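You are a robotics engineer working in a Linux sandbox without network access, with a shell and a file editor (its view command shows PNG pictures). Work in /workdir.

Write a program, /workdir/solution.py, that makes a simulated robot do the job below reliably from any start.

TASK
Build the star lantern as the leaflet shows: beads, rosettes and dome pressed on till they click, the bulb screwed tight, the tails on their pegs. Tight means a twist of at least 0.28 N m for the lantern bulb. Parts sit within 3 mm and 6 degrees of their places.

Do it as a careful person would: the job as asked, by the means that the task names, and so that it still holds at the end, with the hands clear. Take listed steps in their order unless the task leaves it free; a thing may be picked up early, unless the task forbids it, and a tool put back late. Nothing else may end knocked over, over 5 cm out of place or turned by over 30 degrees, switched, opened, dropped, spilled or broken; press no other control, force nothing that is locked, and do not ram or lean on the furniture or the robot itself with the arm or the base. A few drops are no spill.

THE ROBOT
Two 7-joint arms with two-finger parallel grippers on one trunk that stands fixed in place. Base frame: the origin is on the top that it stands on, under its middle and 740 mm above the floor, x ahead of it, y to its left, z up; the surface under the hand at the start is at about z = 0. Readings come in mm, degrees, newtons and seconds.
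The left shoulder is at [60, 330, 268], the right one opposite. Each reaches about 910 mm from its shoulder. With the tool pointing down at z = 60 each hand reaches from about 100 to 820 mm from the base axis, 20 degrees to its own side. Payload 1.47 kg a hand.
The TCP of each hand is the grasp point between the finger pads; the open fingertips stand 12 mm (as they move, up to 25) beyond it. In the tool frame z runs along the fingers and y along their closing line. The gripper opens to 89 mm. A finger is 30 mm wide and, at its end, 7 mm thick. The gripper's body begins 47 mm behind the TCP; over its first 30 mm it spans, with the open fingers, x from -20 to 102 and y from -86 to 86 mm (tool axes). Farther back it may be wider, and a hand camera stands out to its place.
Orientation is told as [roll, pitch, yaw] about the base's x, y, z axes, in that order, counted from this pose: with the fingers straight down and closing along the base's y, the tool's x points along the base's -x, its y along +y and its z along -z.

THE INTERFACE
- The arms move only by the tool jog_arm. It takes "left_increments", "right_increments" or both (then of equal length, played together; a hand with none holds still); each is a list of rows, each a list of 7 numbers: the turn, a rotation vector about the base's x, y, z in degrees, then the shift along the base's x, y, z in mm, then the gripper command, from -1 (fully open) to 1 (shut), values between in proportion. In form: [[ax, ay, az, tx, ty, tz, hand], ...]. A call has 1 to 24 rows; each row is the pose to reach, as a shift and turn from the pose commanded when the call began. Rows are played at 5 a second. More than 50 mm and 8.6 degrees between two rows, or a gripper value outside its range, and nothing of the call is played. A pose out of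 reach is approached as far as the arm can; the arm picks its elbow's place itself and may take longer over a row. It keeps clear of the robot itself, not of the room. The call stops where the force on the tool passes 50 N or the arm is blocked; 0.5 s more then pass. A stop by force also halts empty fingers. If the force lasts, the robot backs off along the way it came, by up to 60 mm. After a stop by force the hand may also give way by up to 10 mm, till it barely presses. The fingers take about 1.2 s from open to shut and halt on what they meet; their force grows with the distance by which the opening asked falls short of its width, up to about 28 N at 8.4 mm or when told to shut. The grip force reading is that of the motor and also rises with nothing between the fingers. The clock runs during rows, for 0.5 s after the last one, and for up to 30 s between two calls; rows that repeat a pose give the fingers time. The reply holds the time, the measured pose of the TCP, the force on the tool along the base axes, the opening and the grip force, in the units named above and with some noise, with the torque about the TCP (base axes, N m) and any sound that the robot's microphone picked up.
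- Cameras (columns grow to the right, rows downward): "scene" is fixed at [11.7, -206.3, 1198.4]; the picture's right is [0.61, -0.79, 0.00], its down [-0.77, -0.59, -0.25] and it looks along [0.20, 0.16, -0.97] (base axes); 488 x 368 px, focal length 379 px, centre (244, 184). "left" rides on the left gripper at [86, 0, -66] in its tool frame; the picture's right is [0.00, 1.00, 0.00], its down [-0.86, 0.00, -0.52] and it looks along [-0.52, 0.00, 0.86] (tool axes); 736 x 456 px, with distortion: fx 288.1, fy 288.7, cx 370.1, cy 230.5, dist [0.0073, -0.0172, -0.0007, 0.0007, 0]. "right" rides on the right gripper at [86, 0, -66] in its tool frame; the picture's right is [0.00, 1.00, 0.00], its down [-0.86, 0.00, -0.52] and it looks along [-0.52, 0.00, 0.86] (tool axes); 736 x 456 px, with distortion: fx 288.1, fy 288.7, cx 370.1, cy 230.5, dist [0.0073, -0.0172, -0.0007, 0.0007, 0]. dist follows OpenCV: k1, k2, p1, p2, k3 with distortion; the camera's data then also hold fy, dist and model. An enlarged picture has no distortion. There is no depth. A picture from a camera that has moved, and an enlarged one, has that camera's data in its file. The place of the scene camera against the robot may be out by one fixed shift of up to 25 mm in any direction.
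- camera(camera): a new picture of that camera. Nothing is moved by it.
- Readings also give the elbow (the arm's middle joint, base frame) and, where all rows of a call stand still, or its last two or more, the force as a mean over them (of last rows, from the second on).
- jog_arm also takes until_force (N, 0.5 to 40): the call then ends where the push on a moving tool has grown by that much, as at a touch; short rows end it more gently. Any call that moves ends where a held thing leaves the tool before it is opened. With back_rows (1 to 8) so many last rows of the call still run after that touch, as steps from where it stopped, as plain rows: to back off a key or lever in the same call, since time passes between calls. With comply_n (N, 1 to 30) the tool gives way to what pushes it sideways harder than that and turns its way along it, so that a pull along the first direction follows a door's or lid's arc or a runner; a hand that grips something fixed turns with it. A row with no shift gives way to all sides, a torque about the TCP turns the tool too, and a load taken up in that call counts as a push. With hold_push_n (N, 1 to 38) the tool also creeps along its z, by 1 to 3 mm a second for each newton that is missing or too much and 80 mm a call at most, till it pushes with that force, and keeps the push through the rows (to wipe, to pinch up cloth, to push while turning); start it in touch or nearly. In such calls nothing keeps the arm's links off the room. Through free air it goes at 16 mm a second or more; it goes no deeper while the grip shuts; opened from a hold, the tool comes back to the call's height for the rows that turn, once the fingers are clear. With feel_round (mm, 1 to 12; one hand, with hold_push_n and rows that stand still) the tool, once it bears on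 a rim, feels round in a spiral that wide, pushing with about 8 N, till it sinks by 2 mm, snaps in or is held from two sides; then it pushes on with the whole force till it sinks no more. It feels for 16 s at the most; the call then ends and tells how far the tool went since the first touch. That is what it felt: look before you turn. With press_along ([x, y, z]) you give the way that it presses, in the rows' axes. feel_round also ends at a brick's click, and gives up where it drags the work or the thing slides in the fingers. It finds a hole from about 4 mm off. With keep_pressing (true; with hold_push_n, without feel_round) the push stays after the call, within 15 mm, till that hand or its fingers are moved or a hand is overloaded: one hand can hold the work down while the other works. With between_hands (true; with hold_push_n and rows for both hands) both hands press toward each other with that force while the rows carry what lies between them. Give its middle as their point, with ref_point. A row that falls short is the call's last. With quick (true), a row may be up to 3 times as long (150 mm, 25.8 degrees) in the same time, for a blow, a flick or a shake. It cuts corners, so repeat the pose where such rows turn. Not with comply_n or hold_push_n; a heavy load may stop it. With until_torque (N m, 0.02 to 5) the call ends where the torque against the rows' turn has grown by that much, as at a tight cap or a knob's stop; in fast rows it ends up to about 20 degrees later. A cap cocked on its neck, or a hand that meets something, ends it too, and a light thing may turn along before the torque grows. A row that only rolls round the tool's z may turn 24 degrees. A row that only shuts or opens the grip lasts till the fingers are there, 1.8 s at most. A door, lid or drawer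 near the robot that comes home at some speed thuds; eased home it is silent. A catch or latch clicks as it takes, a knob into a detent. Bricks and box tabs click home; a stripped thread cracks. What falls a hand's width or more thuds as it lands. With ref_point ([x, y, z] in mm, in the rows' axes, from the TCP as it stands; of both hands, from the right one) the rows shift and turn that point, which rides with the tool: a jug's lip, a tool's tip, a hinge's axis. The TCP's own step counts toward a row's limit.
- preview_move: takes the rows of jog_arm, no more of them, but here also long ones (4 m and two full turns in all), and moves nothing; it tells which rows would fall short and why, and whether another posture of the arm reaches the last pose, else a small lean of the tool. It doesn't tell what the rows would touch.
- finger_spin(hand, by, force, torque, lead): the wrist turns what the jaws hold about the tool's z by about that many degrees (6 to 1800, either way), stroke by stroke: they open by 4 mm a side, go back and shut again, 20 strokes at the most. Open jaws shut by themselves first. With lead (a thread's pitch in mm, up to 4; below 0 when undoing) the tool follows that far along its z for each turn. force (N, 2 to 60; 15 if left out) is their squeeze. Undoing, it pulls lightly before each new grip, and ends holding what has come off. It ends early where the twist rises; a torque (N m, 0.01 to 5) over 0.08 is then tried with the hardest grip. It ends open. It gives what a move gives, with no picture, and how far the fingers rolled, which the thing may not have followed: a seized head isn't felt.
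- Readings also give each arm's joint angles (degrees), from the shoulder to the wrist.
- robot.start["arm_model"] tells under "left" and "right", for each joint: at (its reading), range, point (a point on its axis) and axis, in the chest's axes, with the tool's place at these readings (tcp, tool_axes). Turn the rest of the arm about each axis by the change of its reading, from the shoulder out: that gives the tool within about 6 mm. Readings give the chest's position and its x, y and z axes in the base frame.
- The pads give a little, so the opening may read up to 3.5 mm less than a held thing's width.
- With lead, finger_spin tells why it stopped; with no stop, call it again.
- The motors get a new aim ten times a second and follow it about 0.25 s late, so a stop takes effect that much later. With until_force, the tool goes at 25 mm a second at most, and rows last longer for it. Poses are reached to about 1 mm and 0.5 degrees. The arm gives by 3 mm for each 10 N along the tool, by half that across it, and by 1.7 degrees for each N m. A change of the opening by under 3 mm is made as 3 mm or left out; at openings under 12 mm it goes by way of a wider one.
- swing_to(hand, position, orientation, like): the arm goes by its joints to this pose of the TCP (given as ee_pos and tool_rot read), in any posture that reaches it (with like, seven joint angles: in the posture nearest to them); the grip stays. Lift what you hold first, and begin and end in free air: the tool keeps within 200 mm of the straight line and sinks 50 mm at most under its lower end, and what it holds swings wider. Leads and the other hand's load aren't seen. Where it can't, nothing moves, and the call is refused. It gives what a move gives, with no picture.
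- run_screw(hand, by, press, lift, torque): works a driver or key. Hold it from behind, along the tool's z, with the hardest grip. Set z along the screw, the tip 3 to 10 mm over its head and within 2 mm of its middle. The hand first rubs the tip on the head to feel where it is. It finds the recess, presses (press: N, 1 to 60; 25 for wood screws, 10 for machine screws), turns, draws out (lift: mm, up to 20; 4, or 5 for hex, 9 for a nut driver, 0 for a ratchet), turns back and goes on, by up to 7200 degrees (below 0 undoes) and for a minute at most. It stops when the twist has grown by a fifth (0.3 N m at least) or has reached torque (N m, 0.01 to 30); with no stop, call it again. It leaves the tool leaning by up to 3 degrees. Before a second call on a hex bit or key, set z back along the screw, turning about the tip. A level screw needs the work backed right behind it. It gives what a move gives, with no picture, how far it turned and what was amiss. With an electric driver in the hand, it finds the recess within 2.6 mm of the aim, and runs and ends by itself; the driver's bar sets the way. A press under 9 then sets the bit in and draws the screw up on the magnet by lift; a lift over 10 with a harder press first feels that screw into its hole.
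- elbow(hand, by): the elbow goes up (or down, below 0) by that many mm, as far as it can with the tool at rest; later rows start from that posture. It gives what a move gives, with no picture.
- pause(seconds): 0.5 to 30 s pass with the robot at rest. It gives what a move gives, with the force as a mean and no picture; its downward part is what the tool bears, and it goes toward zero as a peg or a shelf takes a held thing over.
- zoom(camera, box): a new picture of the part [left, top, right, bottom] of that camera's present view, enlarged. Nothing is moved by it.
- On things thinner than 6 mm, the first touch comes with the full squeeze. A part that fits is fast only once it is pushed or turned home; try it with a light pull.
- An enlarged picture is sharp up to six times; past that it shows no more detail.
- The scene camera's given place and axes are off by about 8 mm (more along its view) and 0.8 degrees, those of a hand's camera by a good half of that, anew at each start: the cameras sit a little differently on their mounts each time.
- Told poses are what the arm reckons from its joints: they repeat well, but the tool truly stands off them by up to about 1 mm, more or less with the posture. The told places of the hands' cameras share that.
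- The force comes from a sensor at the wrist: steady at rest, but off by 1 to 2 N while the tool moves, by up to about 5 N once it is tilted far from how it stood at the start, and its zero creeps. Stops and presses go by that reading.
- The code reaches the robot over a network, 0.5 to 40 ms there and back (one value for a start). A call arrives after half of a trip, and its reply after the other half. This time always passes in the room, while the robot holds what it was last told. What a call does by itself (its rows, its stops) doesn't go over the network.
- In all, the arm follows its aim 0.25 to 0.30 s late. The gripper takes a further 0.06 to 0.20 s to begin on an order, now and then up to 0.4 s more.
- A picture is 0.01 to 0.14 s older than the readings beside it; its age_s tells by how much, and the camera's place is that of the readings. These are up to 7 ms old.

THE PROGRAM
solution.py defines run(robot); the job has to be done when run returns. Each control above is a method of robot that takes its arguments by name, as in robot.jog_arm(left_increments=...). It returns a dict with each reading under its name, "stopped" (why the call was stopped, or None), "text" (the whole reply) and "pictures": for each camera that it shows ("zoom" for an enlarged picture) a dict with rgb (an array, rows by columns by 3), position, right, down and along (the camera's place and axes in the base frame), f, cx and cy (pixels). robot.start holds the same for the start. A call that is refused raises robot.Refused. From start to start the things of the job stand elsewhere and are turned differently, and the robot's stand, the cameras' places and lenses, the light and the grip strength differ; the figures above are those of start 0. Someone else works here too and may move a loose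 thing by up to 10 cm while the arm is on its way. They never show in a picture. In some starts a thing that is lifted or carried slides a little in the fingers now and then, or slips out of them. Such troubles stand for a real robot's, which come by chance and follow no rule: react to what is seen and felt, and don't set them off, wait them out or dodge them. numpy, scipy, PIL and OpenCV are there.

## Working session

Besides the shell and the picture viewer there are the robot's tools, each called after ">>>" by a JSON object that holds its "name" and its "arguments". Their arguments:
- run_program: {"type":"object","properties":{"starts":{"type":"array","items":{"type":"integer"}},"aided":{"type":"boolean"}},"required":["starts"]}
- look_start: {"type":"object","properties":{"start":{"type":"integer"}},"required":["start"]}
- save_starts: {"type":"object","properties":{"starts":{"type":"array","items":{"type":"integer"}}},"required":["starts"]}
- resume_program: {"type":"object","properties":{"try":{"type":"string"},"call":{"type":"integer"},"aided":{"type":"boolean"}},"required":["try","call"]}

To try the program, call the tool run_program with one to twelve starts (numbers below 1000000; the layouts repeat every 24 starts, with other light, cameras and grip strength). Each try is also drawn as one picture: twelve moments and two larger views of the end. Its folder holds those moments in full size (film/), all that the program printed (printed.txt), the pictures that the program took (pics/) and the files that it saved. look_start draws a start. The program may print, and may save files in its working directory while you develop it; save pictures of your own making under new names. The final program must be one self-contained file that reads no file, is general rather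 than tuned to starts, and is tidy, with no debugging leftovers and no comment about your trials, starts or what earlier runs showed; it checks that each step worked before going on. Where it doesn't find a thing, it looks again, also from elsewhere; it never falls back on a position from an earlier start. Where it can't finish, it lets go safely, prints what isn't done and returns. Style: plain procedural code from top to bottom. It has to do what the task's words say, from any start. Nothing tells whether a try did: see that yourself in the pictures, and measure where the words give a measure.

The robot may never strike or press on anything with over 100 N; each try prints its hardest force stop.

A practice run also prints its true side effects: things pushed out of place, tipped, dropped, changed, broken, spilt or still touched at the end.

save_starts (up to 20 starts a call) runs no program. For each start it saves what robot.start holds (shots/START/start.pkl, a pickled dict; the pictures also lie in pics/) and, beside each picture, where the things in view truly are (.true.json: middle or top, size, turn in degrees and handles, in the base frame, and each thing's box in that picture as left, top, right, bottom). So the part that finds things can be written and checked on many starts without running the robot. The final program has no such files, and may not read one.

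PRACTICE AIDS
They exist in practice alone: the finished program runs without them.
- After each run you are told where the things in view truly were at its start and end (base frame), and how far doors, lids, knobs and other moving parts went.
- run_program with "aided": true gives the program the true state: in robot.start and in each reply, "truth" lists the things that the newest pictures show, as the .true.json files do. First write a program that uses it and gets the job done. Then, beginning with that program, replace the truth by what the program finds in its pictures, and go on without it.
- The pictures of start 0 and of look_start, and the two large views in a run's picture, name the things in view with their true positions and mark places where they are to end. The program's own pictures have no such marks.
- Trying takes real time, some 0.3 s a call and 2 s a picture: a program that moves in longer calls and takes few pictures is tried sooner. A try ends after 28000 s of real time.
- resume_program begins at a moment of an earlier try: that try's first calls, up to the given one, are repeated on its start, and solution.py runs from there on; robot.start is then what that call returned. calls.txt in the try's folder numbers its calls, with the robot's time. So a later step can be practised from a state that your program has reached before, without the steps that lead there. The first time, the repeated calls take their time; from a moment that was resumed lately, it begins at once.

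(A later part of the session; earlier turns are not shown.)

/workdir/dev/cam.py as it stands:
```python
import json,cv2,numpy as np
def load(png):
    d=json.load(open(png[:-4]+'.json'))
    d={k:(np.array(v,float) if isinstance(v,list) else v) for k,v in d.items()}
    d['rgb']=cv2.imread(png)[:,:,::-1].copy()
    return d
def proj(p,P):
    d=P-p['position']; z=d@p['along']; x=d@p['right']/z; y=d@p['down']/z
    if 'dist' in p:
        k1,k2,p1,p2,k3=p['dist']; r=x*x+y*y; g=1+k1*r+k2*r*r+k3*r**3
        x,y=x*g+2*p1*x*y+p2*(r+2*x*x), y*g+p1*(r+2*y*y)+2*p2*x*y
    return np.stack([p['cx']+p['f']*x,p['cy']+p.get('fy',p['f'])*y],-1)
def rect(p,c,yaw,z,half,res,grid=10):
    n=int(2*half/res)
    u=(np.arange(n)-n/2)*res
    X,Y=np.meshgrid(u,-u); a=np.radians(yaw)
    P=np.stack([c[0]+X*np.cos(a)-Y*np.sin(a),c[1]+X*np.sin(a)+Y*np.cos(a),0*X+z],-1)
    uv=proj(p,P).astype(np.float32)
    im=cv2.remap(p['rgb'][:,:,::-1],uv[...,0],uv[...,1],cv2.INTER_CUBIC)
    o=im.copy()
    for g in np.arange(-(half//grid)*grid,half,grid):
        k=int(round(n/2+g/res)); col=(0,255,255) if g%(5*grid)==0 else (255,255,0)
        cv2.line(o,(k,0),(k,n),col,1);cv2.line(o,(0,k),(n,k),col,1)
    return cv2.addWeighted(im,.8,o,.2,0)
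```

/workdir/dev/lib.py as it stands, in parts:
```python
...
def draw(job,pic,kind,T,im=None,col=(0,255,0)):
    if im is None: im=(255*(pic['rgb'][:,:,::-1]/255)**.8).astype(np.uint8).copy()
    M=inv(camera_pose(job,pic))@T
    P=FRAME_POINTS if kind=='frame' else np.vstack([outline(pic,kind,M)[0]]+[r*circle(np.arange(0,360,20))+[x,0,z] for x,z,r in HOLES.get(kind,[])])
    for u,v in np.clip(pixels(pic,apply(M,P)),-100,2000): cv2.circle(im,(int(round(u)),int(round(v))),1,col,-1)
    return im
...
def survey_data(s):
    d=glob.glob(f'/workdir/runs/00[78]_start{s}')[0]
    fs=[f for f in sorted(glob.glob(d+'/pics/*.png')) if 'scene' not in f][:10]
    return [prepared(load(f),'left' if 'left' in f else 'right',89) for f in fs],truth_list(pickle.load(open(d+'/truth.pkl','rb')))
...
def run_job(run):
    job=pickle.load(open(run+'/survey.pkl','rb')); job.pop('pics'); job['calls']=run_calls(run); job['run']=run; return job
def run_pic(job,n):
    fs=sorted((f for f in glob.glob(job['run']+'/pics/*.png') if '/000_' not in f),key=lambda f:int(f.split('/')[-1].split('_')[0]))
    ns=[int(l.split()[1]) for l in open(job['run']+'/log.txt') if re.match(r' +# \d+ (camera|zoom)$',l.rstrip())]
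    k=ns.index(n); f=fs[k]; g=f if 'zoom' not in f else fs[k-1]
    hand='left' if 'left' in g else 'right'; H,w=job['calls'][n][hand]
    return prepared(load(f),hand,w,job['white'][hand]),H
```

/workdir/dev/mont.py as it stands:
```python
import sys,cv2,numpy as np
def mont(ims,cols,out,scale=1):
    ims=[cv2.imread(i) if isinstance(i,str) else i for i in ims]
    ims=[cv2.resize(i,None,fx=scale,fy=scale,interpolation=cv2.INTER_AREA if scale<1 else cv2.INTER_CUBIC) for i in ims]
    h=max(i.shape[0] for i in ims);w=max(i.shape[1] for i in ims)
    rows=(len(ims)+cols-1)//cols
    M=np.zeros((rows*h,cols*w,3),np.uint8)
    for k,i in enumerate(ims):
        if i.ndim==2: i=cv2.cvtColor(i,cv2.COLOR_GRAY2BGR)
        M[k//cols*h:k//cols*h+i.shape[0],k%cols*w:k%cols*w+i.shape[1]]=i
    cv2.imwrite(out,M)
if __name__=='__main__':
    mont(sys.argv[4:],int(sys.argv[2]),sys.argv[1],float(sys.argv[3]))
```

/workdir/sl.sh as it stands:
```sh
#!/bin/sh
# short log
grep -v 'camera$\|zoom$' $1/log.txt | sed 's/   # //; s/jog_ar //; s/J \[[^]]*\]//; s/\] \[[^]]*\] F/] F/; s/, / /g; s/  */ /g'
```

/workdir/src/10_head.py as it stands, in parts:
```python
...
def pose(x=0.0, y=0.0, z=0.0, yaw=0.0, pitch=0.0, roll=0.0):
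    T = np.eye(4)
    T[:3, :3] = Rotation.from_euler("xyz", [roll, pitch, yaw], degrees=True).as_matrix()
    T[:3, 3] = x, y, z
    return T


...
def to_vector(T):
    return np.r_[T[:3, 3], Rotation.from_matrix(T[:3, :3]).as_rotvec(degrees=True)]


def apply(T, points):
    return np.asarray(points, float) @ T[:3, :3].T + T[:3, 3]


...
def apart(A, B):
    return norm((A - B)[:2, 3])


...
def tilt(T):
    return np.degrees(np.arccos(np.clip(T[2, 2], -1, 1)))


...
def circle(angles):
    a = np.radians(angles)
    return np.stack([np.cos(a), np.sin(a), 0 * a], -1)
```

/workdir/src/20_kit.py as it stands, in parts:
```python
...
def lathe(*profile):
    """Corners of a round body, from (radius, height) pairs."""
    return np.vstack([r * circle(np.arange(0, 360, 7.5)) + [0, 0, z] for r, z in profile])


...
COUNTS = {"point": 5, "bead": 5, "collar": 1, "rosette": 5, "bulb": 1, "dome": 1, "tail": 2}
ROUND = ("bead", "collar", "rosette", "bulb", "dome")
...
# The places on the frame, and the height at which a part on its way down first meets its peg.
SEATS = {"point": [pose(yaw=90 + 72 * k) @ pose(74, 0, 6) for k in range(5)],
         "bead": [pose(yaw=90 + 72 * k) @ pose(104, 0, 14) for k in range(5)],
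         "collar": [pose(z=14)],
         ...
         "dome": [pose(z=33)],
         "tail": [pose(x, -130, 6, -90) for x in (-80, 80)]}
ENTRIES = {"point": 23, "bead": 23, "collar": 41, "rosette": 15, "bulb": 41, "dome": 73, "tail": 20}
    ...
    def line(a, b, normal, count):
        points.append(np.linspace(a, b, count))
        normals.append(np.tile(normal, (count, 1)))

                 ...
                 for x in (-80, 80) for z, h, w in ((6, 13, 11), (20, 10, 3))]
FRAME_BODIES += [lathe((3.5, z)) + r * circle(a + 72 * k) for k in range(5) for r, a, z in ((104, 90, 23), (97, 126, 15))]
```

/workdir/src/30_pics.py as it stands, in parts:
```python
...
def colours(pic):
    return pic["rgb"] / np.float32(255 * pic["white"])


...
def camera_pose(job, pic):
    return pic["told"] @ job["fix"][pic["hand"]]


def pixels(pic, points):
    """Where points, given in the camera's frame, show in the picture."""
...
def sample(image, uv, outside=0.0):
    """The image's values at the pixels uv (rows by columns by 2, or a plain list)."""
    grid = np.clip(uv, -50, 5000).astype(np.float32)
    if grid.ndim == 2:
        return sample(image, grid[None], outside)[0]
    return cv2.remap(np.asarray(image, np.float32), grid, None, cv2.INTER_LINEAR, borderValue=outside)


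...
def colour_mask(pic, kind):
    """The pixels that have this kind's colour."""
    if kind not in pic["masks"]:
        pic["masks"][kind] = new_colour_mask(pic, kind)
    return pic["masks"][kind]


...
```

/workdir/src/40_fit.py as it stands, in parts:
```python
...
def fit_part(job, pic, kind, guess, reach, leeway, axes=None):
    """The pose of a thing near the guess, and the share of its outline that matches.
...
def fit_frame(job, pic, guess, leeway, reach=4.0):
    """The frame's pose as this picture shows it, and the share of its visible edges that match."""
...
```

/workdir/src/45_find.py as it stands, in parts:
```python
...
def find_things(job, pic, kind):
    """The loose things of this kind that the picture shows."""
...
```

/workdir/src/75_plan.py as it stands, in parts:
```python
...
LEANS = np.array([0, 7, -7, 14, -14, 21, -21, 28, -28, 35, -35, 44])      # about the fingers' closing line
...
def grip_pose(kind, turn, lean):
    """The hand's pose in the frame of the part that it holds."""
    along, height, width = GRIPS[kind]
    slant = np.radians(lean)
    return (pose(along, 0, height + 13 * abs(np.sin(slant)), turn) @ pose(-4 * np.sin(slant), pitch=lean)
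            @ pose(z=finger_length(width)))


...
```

```bash
cd /workdir && for r in runs/022_start1[258]; do grep -h '^held\|^touch\|^pressed\|^felt\|^sits\|snap' $r/log.txt | sed 's/.*heard: snap.*/SNAP/' | tr -s ' ' | cut -c1-90 | tr '\n' ';' | sed 's/;held/\nheld/g' | grep 'held bead\|held tail\|held bulb' ; echo; done | sed 's/ -\?0\. / /g; s/ -\?0\. / /g' | cut -c6-250; ./sl.sh runs/022_start15 | sed -n '/^228 /,/^238 /p' | cut -c1-330 | head -14
```

```text
bead [ 0.52 -0.09 -0.3 ] tilt 0.19 0.84;touch [ 0.17 -0.36 1.93];SNAP;pressed [ 0.27 0.04 -1.87];sits bead 1 [-1.45 0.03 0. ] 0.79 0.87
bead [1.26 0.23 0.24] tilt 0.62 0.93;touch [0.86 0.38 1.6 ];SNAP;pressed [ 0.76 0.48 -1.4 ];sits bead 3 [-0.39 -0.04 0. ] 0.89 0.86
bead [1.48 0.25 0.09] tilt 0.5 0.8;touch [ 0.23 -0.34 7.78];touch [ 0.13 -0.34 7.58];SNAP;felt [-1.57 -0.54 -0.22];sits bead 0 [-1.47 -0.12 0. ] 0.93 0.88
bead [-0.09 0.2 -0.13] tilt 0.3 1.0;touch [ 0.49 -0.44 7.79];touch [ 0.39 -0.44 7.59];SNAP;felt [ 1.29 -0.04 0.39];sits bead 4 [-1.52 -0.02 0. ] 0.91 0.89
bead [ 0.8 -0.41 -0.13] tilt 0.21 0.94;touch [1.47 0.28 1.49];SNAP;pressed [ 1.37 -0.12 -3.01];sits bead 2 [-1.75 -0.01 -0. ] 0.92 0.89
bulb [ 0.55 0.18 -0.48] tilt 0.47 0.93;touch [ 0.23 -0.01 8.03];sits bulb 0 [-0.65 -0.47 -0. ] 0.91 0.97
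tail [ 0.27 -0.56 0.69] tilt 1.1 0.88;touch [-0.15 0.23 0.97];sits tail 0 [-1.5 -0.34 0.07] 0.63 0.95
tail [-2.71 -0.15 -0.31] tilt 0.83 0.62;touch [-3.05 0.75 16.72];touch [-2.95 0.85 16.62];felt [-2.85 3.65 3.92]
tail [ 2.43 0.02 -0.46] tilt 1.12 0.62
tail [ 0.25 0.04 -0.35] tilt 1.13 0.64;touch [ 0.22 -0.72 0.54];sits tail 1 [-1.52 0.22 -0.72] 0.55 0.83;

bead [1.01 0.6 0.33] tilt 0.11 0.88;touch [0.07 0.74 1.69];SNAP;pressed [ 0.17 0.74 -1.41];sits bead 3 [-1.58 0.02 0. ] 0.8 0.89
bead [ 1.1 0.53 -0.36] tilt 0.54 0.61;touch [ 0.12 -0.1 7.45];touch [ 0.32 7.35];felt [-0.98 0.6 1.25];SNAP;pressed [-0.78 0.5 -2.35];sits bead 2 [-1.54 0.07 -0. ] 0.98 0.9
bead [1.85 0.41 0.64] tilt 0.18 0.96;touch [0.46 0.36 1.92];SNAP;pressed [ 0.06 -0.14 -1.48];sits bead 4 [-1.5 -0.19 -0. ] 0.75 0.84
bead [ 1.09 0.56 -0.47] tilt 0.16 0.84;touch [0.44 0.08 0.82];SNAP;pressed [ 0.14 0.38 -2.58];sits bead 1 [-0.62 -0.08 -0. ] 0.67 0.86
bead [ 1.92 0.75 -0.53] tilt 0.18 0.81;touch [ 0.55 -0.56 8.16];touch [0.95 0.24 7.86];felt [ 1.55 -0.36 0.86];SNAP;pressed [ 0.85 -1.86 -2.14];sits bead 0 [-0.79 0.13 0. ] 0.57 0.79
bulb [ 2.26 0.45 -0.73] tilt 0.95 0.69;touch [-0.25 -0.7 10.29];sits bulb 0 [ 0.81 0.38 -0. ] 0.87 0.96
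tail [-0.77 0.17 0.47] tilt 2.29 0.81;touch [-0.46 1.06];sits tail 1 [-1.54 0.41 -1.25] 0.73 0.94
tail [-0.3 0.06 0.7 ] tilt 0.03 0.85;touch [-0.17 -0.15 0.94];sits tail 0 [ 0.2 -0.49 -0.39] 0.74 0.88;

bead [ 0.3 -0.62 -0.67] tilt 0.1 0.81;touch [ -0.26 7.63];touch [0.4 0.04 7.33];felt [-2.3 -0.96 1.53];SNAP;pressed [-2.9 -0.66 -2.37];sits bead 0 [-1.47 0.01 0. ] 0.76 0.88
bead [-0.75 0.17 -0.67] tilt 0.27 0.95;touch [ 0.27 -0.13 6.05];touch [ 0.57 -1.03 1.95];SNAP;pressed [ 0.87 -1.83 0.35];sits bead 3 [-1.38 0.03 0. ] 0.98 0.88
bead [0.68 0.04 0.04] tilt 0.46 0.84;touch [-0.1 -0.19 7.21];touch [0.2 0.01 7.31];felt [ 3.7 -0.09 1.41];SNAP;pressed [ 3.3 -0.09 -1.69];sits bead 4 [-1.51 0.04 0. ] 0.92 0.9
bead [ 0.58 -0.19 -0.53] tilt 0.32 0.95;touch [0.15 0.01 5.94];SNAP;touch [0.65 0.11 0.64];sits bead 1 [-0.61 -0.07 0. ] 0.75 0.79
bead [ 1.05 -0.39 -0.44] tilt 0.83 0.96;touch [0.35 0.36 1.57];SNAP;pressed [-0.65 0.16 -2.03];sits bead 2 [-0.85 0.06 0. ] 0.8 0.85
bulb [0.54 0.3 0.02] tilt 0.28 0.98
tail [-1.24 -0.3 -0.3 ] tilt 0.17 0.77;touch [ 0.47 -0.11 1.16];sits tail 1 [-0.13 0.2 -0.05] 0.58 0.83
tail [-0.24 -0.12 -0.14] tilt 1.01 0.88
tail [-0.61 0.59 -0.3 ] tilt 1.22 0.87;touch [0.55 0.93 0.45];sits tail 0 [-1.86 0.66 -1.29] 0.66 0.93;

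228 t451 r [200.3 -151.5 61.5] F [0.3 -0.3 -0.2] Tz -0.01 w 18.8 27.7 
held bead [ 1.92 0.75 -0.53] tilt 0.18 0.81
frame [-0.01 0.6 0.02 -0.03 0.01 0.01] 1.0
231 t453 r [201.7 -150.1 57.5] F [0.3 -0.4 -0.2] Tz -0.01 w 18.8 27.9 
232 t455 r {'until_force': 4} [202.5 -150.6 51.3] F [0.2 -0.3 -0.4] Tz -0.01 w 18.8 28.1 stopped in row 4: FORCE
touch [ 0.55 -0.56 8.16]
233 t456 r {'until_force': 8} [202.9 -149.8 51.0] F [0.4 -1.2 1.5] Tz -0.03 w 18.8 28.3 stopped in row 3: FORCE
touch [0.95 0.24 7.86]
234 t474 r {'hold_push_n': 9 'feel_round': 3} [203.5 -150.4 44.0] F [-0.7 2.7 7.1] Tz -0.01 w 18.8 28.0 the right tool went since the first touch: [1.5 -0.7 -3.0]
felt [ 1.55 -0.36 0.86]
235 t476 r {'until_force': 24} [202.8 -151.9 41.0] F [0.0 -1.5 1.4] Tz 0.0 w 18.4 27.4 heard: snap | stopped in row 10: FORCE
pressed [ 0.85 -1.86 -2.14]
236 t478 r [202.9 -151.8 40.9] F [0.4 -0.3 0.1] Tz -0.01 w 30.4 0.2 
237 t479 r [202.1 -152.0 101.0] F [0.4 -0.1 0.0] Tz -0.01 w 30.4 0.2 
```

```bash
cd /workdir/dev && cat > t20.py <<'E'
from lib import *
tiles={'o':[],'t':[]}
for run in ('022_start12','022_start15','022_start18'):
    job=run_job('/workdir/runs/'+run); job['load']=[]
    for n,c in job['calls'].items():
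        if n>150: break
        if not any(l.startswith('held point') for l in c['lines']): continue
        wide,H=run_pic(job,n-1); z,H=run_pic(job,n)
        F,m=fit_frame(job,wide,job['frame'],[4,4,1,.2,.2,2],5)
        if m<.6: continue
        for key,S in [('o',pose(yaw=90+72*k)@pose(104,0,22)) for k in range(5)]+[('t',pose(x,y,20,-90)) for x in(-80,80) for y in (-123,-137)]:
            x,y=np.meshgrid(np.linspace(-8,8,128),np.linspace(8,-8,128)); P=apply(inv(camera_pose(job,z))@F@S,np.stack([x,y,0*x],-1)); uv=pixels(z,P)
            if uv.min()<0 or uv[...,0].max()>735 or uv[...,1].max()>455: continue
            im=np.uint8(sample(z['rgb'],uv)[...,::-1]).copy()
            if im[54:74,54:74].mean((0,1)).min()<70: continue
            cv2.circle(im,(64,64),20,(0,255,0),1); e=apply(inv(F@S),camera_pose(job,z)[:3,3]); e=e[:2]/e[2]*30
            cv2.line(im,(64,64),(int(64+e[0]),int(64-e[1])),(255,0,0),1); tiles[key].append(im)
print({k:len(v) for k,v in tiles.items()})
mont(tiles['o'][:24]+tiles['t'][:16],8,'/workdir/pics/a.png',1)
E
python3 t20.py
```

```text
{'o': 19, 't': 0}
```

View /workdir/pics/a.png

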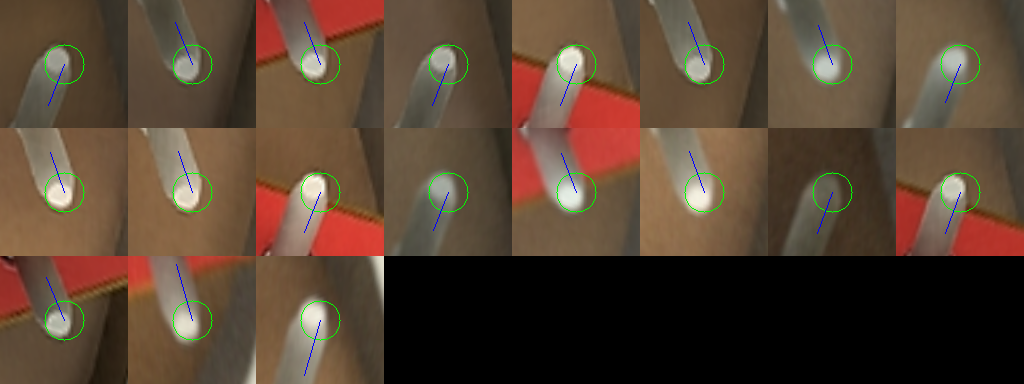

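```bash
cd /workdir/dev && python3 - <<'E'
s=open('t20.py').read()
s=s.replace("z,H=run_pic(job,n)","z=wide").replace("pose(yaw=90+72*k)@pose(104,0,22)","pose(yaw=126+72*k)@pose(97,0,15)").replace("if uv.min()<0 or","if norm(P[0,0])>170 or uv.min()<0 or").replace("[:24]","[:16]")
open('t21.py','w').write(s)
E
python3 t21.py
```

```text
{'o': 30, 't': 6}
```

View /workdir/pics/a.png

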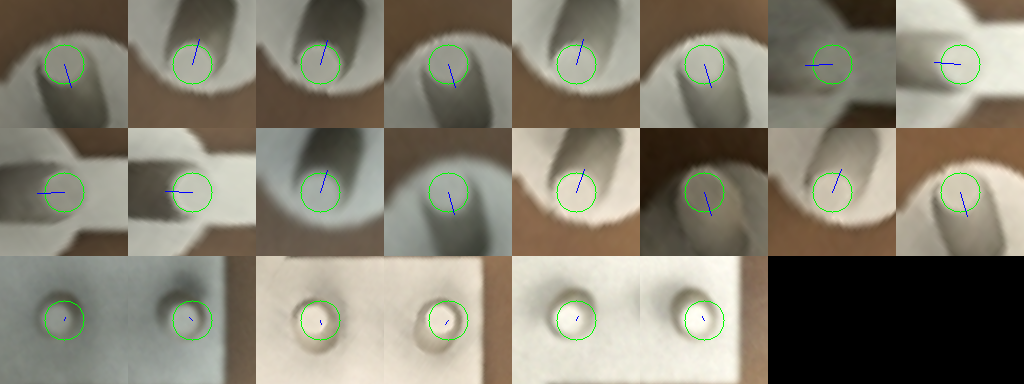

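```bash
cd /workdir && sed -i 's/pose(74, 0, 6)/pose(73, 0, 6)/; s/pose(104, 0, 14)/pose(103, 0, 14)/; s/pose(x, -130, 6, -90)/pose(x, -129.3, 6, -90)/; s/((104, 90, 23)/((103, 90, 23)/' src/20_kit.py && ./sl.sh runs/022_start18 | sed -n '/^350 /,/^372 /p' | cut -c1-150; cd dev; cat > t22.py <<'E'
from lib import *
job=run_job('/workdir/runs/022_start18'); ims=[]
ns=[n for n,c in job['calls'].items() if any(l.startswith('check bulb') for l in c['lines'])]
for n in ns[:3]:
    pic,H=run_pic(job,n); ims+= [pic['rgb'][100:400,168:568,::-1].copy(),np.dstack([np.uint8(255*colour_mask(pic,'bulb'))]*3)[100:400,168:568]]
mont(ims[::2]+ims[1::2],3,'/workdir/pics/a.png',1); print(job['white'])
E
python3 t22.py
```

```text
{'left': array([0.98, 0.99, 1.04]), 'right': array([0.98, 1.01, 1.01])}
```

View /workdir/pics/a.png

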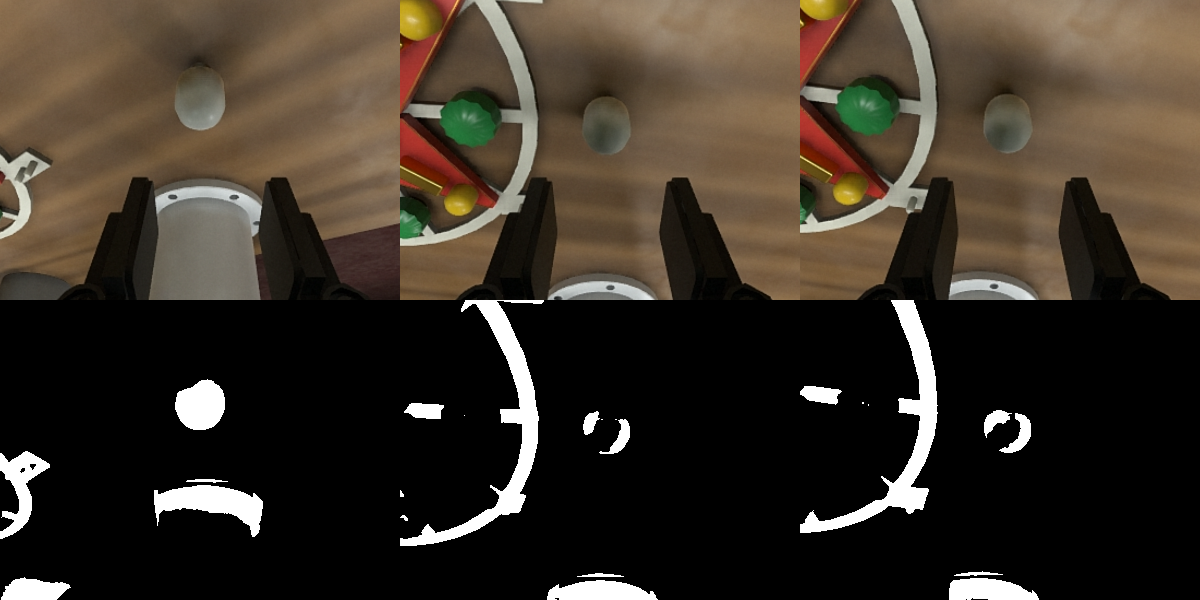

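```bash
cd /workdir/dev && cat > t23.py <<'E'
from lib import *
import lib
old=lib.new_colour_mask
def new(pic,kind):
    if kind!='bulb': return old(pic,kind)
    hue, sat, val = cv2.split(cv2.cvtColor(cv2.GaussianBlur(colours(pic), (0, 0), 0.8), cv2.COLOR_RGB2HSV))
    around = cv2.medianBlur(np.uint8(255 * sat), min(int(pic["f"] / 2.5), 254) | 1) / 255
    return old(pic,'frame') | ((sat < 0.6 * around.clip(0, 0.45)) & (val > 0.12))
ims=[]
for s in range(24,48):
    pics,tr=survey_data(s); job=dict(fix={'left':np.eye(4),'right':np.eye(4)},seated=[(k,n) for k in COUNTS if k!='bulb' for n in range(COUNTS[k])],frame=[t for t in tr if t['kind']=='frame'][0]['pose'],loose=[]); o=''
    for f in (old,new):
        lib.new_colour_mask=f; G=[]
        for p in pics:
            p['masks'].pop('bulb',None)
            for t in find_things(job,p,'bulb'):
                g=next((g for g in G if apart(g['pose'],t['pose'])<25),None)
                if g: g['score']+=t['score']
                else: G.append(t)
        o+=' / '+' '.join('%.1f'%x for x in sorted((g['score'] for g in G),reverse=True)[:2])
    print(s,o,end=' || ',flush=True)
job=run_job('/workdir/runs/022_start18')
ns=[n for n,c in job['calls'].items() if any(l.startswith('check bulb') for l in c['lines'])]
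for n in ns[:3]:
    pic,H=run_pic(job,n); print([round(t['score'],2) for t in find_things(job,pic,'bulb')])
E
python3 t23.py
```

```text
24  / 1.7 0.3 / 1.7 0.3 || 25  / 2.8 0.2 / 2.9 0.2 || 26  / 3.2 0.3 / 3.2 0.3 || 27  / 2.5 0.1 / 2.5 0.2 || 28  / 2.8 0.3 / 2.9 0.3 || 29  / 2.2 0.5 / 2.2 0.5 || 30  / 1.2 0.2 / 1.2 0.2 || 31  / 3.1 0.2 / 3.1 0.2 || 32  / 3.9 0.5 / 4.0 0.5 || 33  / 1.6 0.2 / 1.6 0.2 || 34  / 3.1 0.3 / 3.1 0.3 || 35  / 2.5 0.3 / 2.5 0.3 || 36  / 3.3 0.5 / 3.3 0.5 || 37  / 1.2 0.4 / 1.2 0.4 || 38  / 1.3 0.8 / 1.3 0.8 || 39  / 1.6 0.3 / 1.6 0.3 || 40  / 2.0 0.3 / 1.9 0.3 || 41  / 0.4 0.3 / 0.4 0.3 || 42  / 0.8 0.4 / 0.8 0.4 || 43  / 2.9 0.2 / 2.9 0.3 || 44  / 2.5 0.4 / 2.5 0.4 || 45  / 3.0 0.3 / 3.1 0.3 || 46  / 1.5 0.5 / 1.6 0.5 || 47  / 1.9 0.3 / 1.9 0.3 || [np.float64(0.76), np.float64(0.07)]
[np.float64(0.53), np.float64(0.1)]
[np.float64(0.7)]
```

```bash
cd /workdir && ./sl.sh runs/022_start12 | sed -n '/^409 /,/^430 /p' | cut -c1-260; cd dev; cat > t16.py <<'E'
from lib import *
ims=[]
for run,n,kind in (('022_start12',415,'tail'),('022_start15',363,'bulb'),('022_start15',178,'bead'),('022_start15',334,'rosette'),('022_start18',129,'point'),('022_start12',100,'point')):
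    job=run_job('/workdir/runs/'+run)
    n=min((m for m,c in job['calls'].items() if any(l.startswith('held '+kind) for l in c['lines'])),key=lambda m:abs(m-n))
    pic,H=run_pic(job,n); best=[]; lean=min(LEANS,key=lambda l:tilt(H@pose(pitch=-l)))
    for turn in (0,180):
      for reach in ([8,0,5,0,8,0],[0]*6):
        guess=H@inv(grip_pose(kind,turn,lean))
        best.append((*fit_part(job,pic,kind,guess,reach,[2,.5,1.3,.5,2,.01 if kind in ROUND else 1],H),guess))
    T,m,guess=max(best,key=lambda b:b[1]); print(n,H[:3,:3].T@(T-guess)[:3,3],lean,np.array([b[1] for b in best])); ims.append(draw(job,pic,kind,T))
mont(ims,3,'/workdir/pics/a.png',.65)
E
python3 t16.py
```

```text
409 t840 l {'until_force': 6} [506.7 128.6 29.3] F [0.6 -0.1 0.2] Tz 0.02 w 34.1 0.0 
410 t842 l [506.7 128.6 29.3] F [0.6 0.0 0.1] Tz 0.02 w 19.9 27.9 
411 t847 l [380.9 -3.0 72.9] F [0.5 0.2 -0.3] Tz -0.03 w 19.9 27.9 
412 t853 l [244.2 -169.4 72.8] F [0.5 0.2 0.1] Tz -0.01 w 19.9 27.0 
413 t856 l [217.1 -277.8 59.1] F [0.5 4.8 2.5] Tz -0.48 w 20.4 28.3 
held tail [-2.71 -0.15 -0.31] tilt 0.83 0.62
frame [-1.04 0.01 -0.38 0.1 0.15 0.11] 0.99
416 t858 l [216.7 -279.0 52.3] F [-2.9 8.0 2.4] Tz -0.79 w 21.1 27.9 
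417 t859 l {'until_force': 4} [217.2 -278.6 50.9] F [0.2 3.3 2.3] Tz -0.37 w 20.9 27.8 stopped in row 3: FORCE
touch [-3.05 0.75 16.72]
418 t861 l {'until_force': 8} [217.3 -278.5 50.8] F [0.0 3.2 2.2] Tz -0.32 w 20.9 28.0 stopped in row 3: FORCE
touch [-2.95 0.85 16.62]
419 t868 l {'hold_push_n': 9 'feel_round': 3} [217.4 -275.7 38.1] F [0.4 0.1 1.0] Tz 0.01 w 19.9 28.0 the left tool went since the first touch: [0.3 2.3 -12.7] | stopped in row 3: it sank and bears again or is held from two sides
felt [-2.85 3.65 3.92]
420 t869 l [220.0 -279.3 56.2] F [0.4 1.1 -3.8] Tz -0.15 w 19.9 27.9 
421 t871 l [220.5 -279.8 61.0] F [0.1 -0.1 0.0] Tz -0.01 w 19.9 28.1 
held tail [ 2.43 0.02 -0.46] tilt 1.12 0.62
frame [-0.77 -0.49 -0.56 0.08 0.14 -0.85] 0.98
424 t873 l [216.8 -276.0 59.3] F [0.2 -0.3 0.0] Tz -0.01 w 19.9 28.0 
held tail [ 0.25 0.04 -0.35] tilt 1.13 0.64
frame [-0.41 0.19 -0.65 0.1 0.15 0.03] 0.98
427 t875 l [216.8 -276.1 53.7] F [0.1 -0.4 0.1] Tz 0.0 w 19.9 28.0 
428 t878 l {'until_force': 4} [217.1 -276.9 35.9] F [0.7 -0.7 0.8] Tz 0.0 w 19.9 28.0 stopped in row 9: FORCE
touch [ 0.22 -0.72 0.54]
429 t879 l [217.1 -276.9 35.9] F [0.1 -0.1 0.4] Tz 0.0 w 31.7 0.0 
430 t881 l [217.6 -277.0 96.5] F [0.2 -0.2 0.1] Tz -0.01 w 31.7 0.0 
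415 [-2.71 -0.15 -0.31] 14 [0.42 0.33 0.62 0.51]
363 [ 0.9   0.76 -0.01] 0 [0.69 0.73 0.69 0.73]
178 [ 0.77  0.81 -0.12] 0 [0.61 0.69 0.61 0.69]
334 [-0.04  0.61 -0.43] -21 [0.42 0.36 0.42 0.36]
129 [-0.63  0.47 -0.88] -14 [0.28 0.24 0.57 0.53]
100 [-1.58  0.49 -2.82] 0 [0.39 0.3  0.91 0.51]
```

View /workdir/pics/a.png

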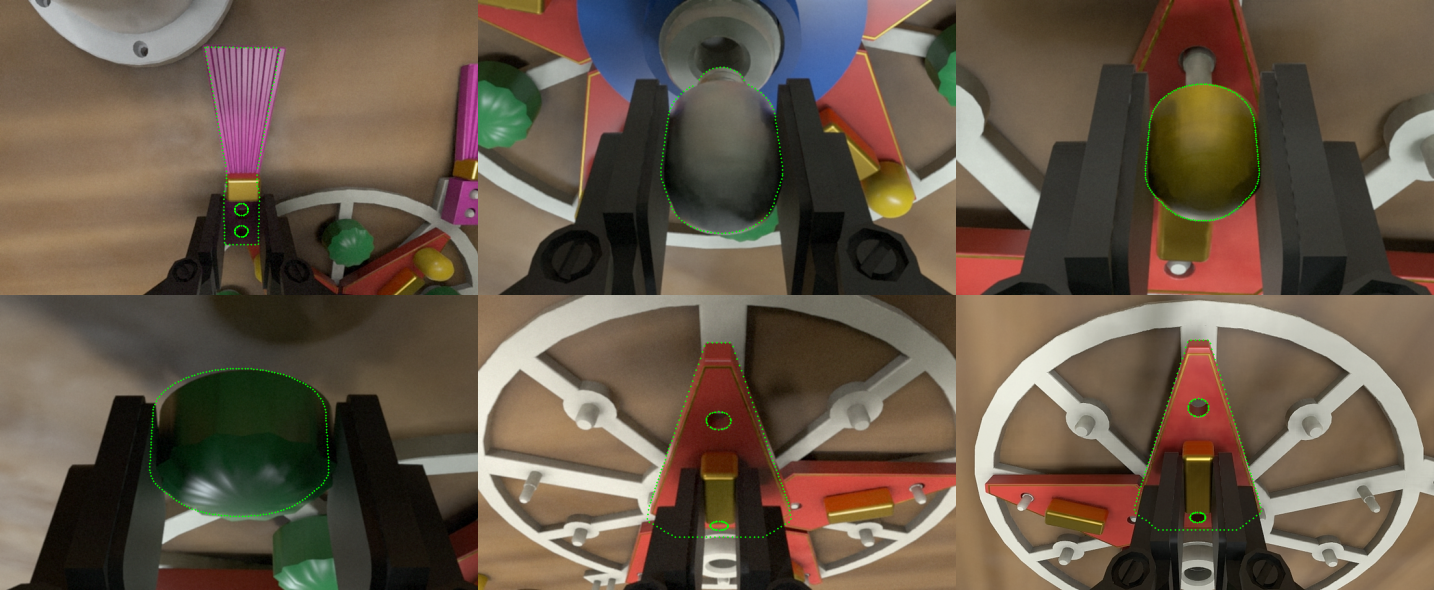

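```bash
cd /workdir/dev; cat > t24.py <<'E'
from lib import *
job=run_job('/workdir/runs/022_start12'); ims=[]
for n in (414,425):
    pic,H=run_pic(job,n); im=(255*(pic['rgb'][:,:,::-1]/255)**.8).astype(np.uint8).copy(); print(to_vector(H))
    for r,z in ((64,0),(64,14),(48,14),(48,60)):
        for u,v in pixels(pic,apply(inv(camera_pose(job,pic)),lathe((r,z))+[60,-330,0])).clip(-99,2000): cv2.circle(im,(int(u),int(v)),1,(0,255,0),-1)
    ims.append(im)
mont(ims,2,'/workdir/pics/a.png',1)
E
python3 t24.py; grep '# 41[1-3] ' ../runs/022_start12/log.txt | cut -c1-200
```

```text
[ 217.1  -277.8    59.1     0.87   14.48   -3.73]
[ 216.8  -276.     59.3     0.57   15.09   -2.81]
   # 411 t847 jog_ar l  [380.9, -3.0, 72.9] [0.0, 14.2, 136.1] F [0.5, 0.2, -0.3] Tz -0.03 w 19.9 27.9 J [27  7 17 -9] 
   # 412 t853 jog_ar l  [244.2, -169.4, 72.8] [0.1, 14.1, 38.2] F [0.5, 0.2, 0.1] Tz -0.01 w 19.9 27.0 J [ 23  30  44 -11] 
   # 413 t856 jog_ar l  [217.1, -277.8, 59.1] [0.4, 14.5, -3.7] F [0.5, 4.8, 2.5] Tz -0.48 w 20.4 28.3 J [ 42  55  43 -23] 
```

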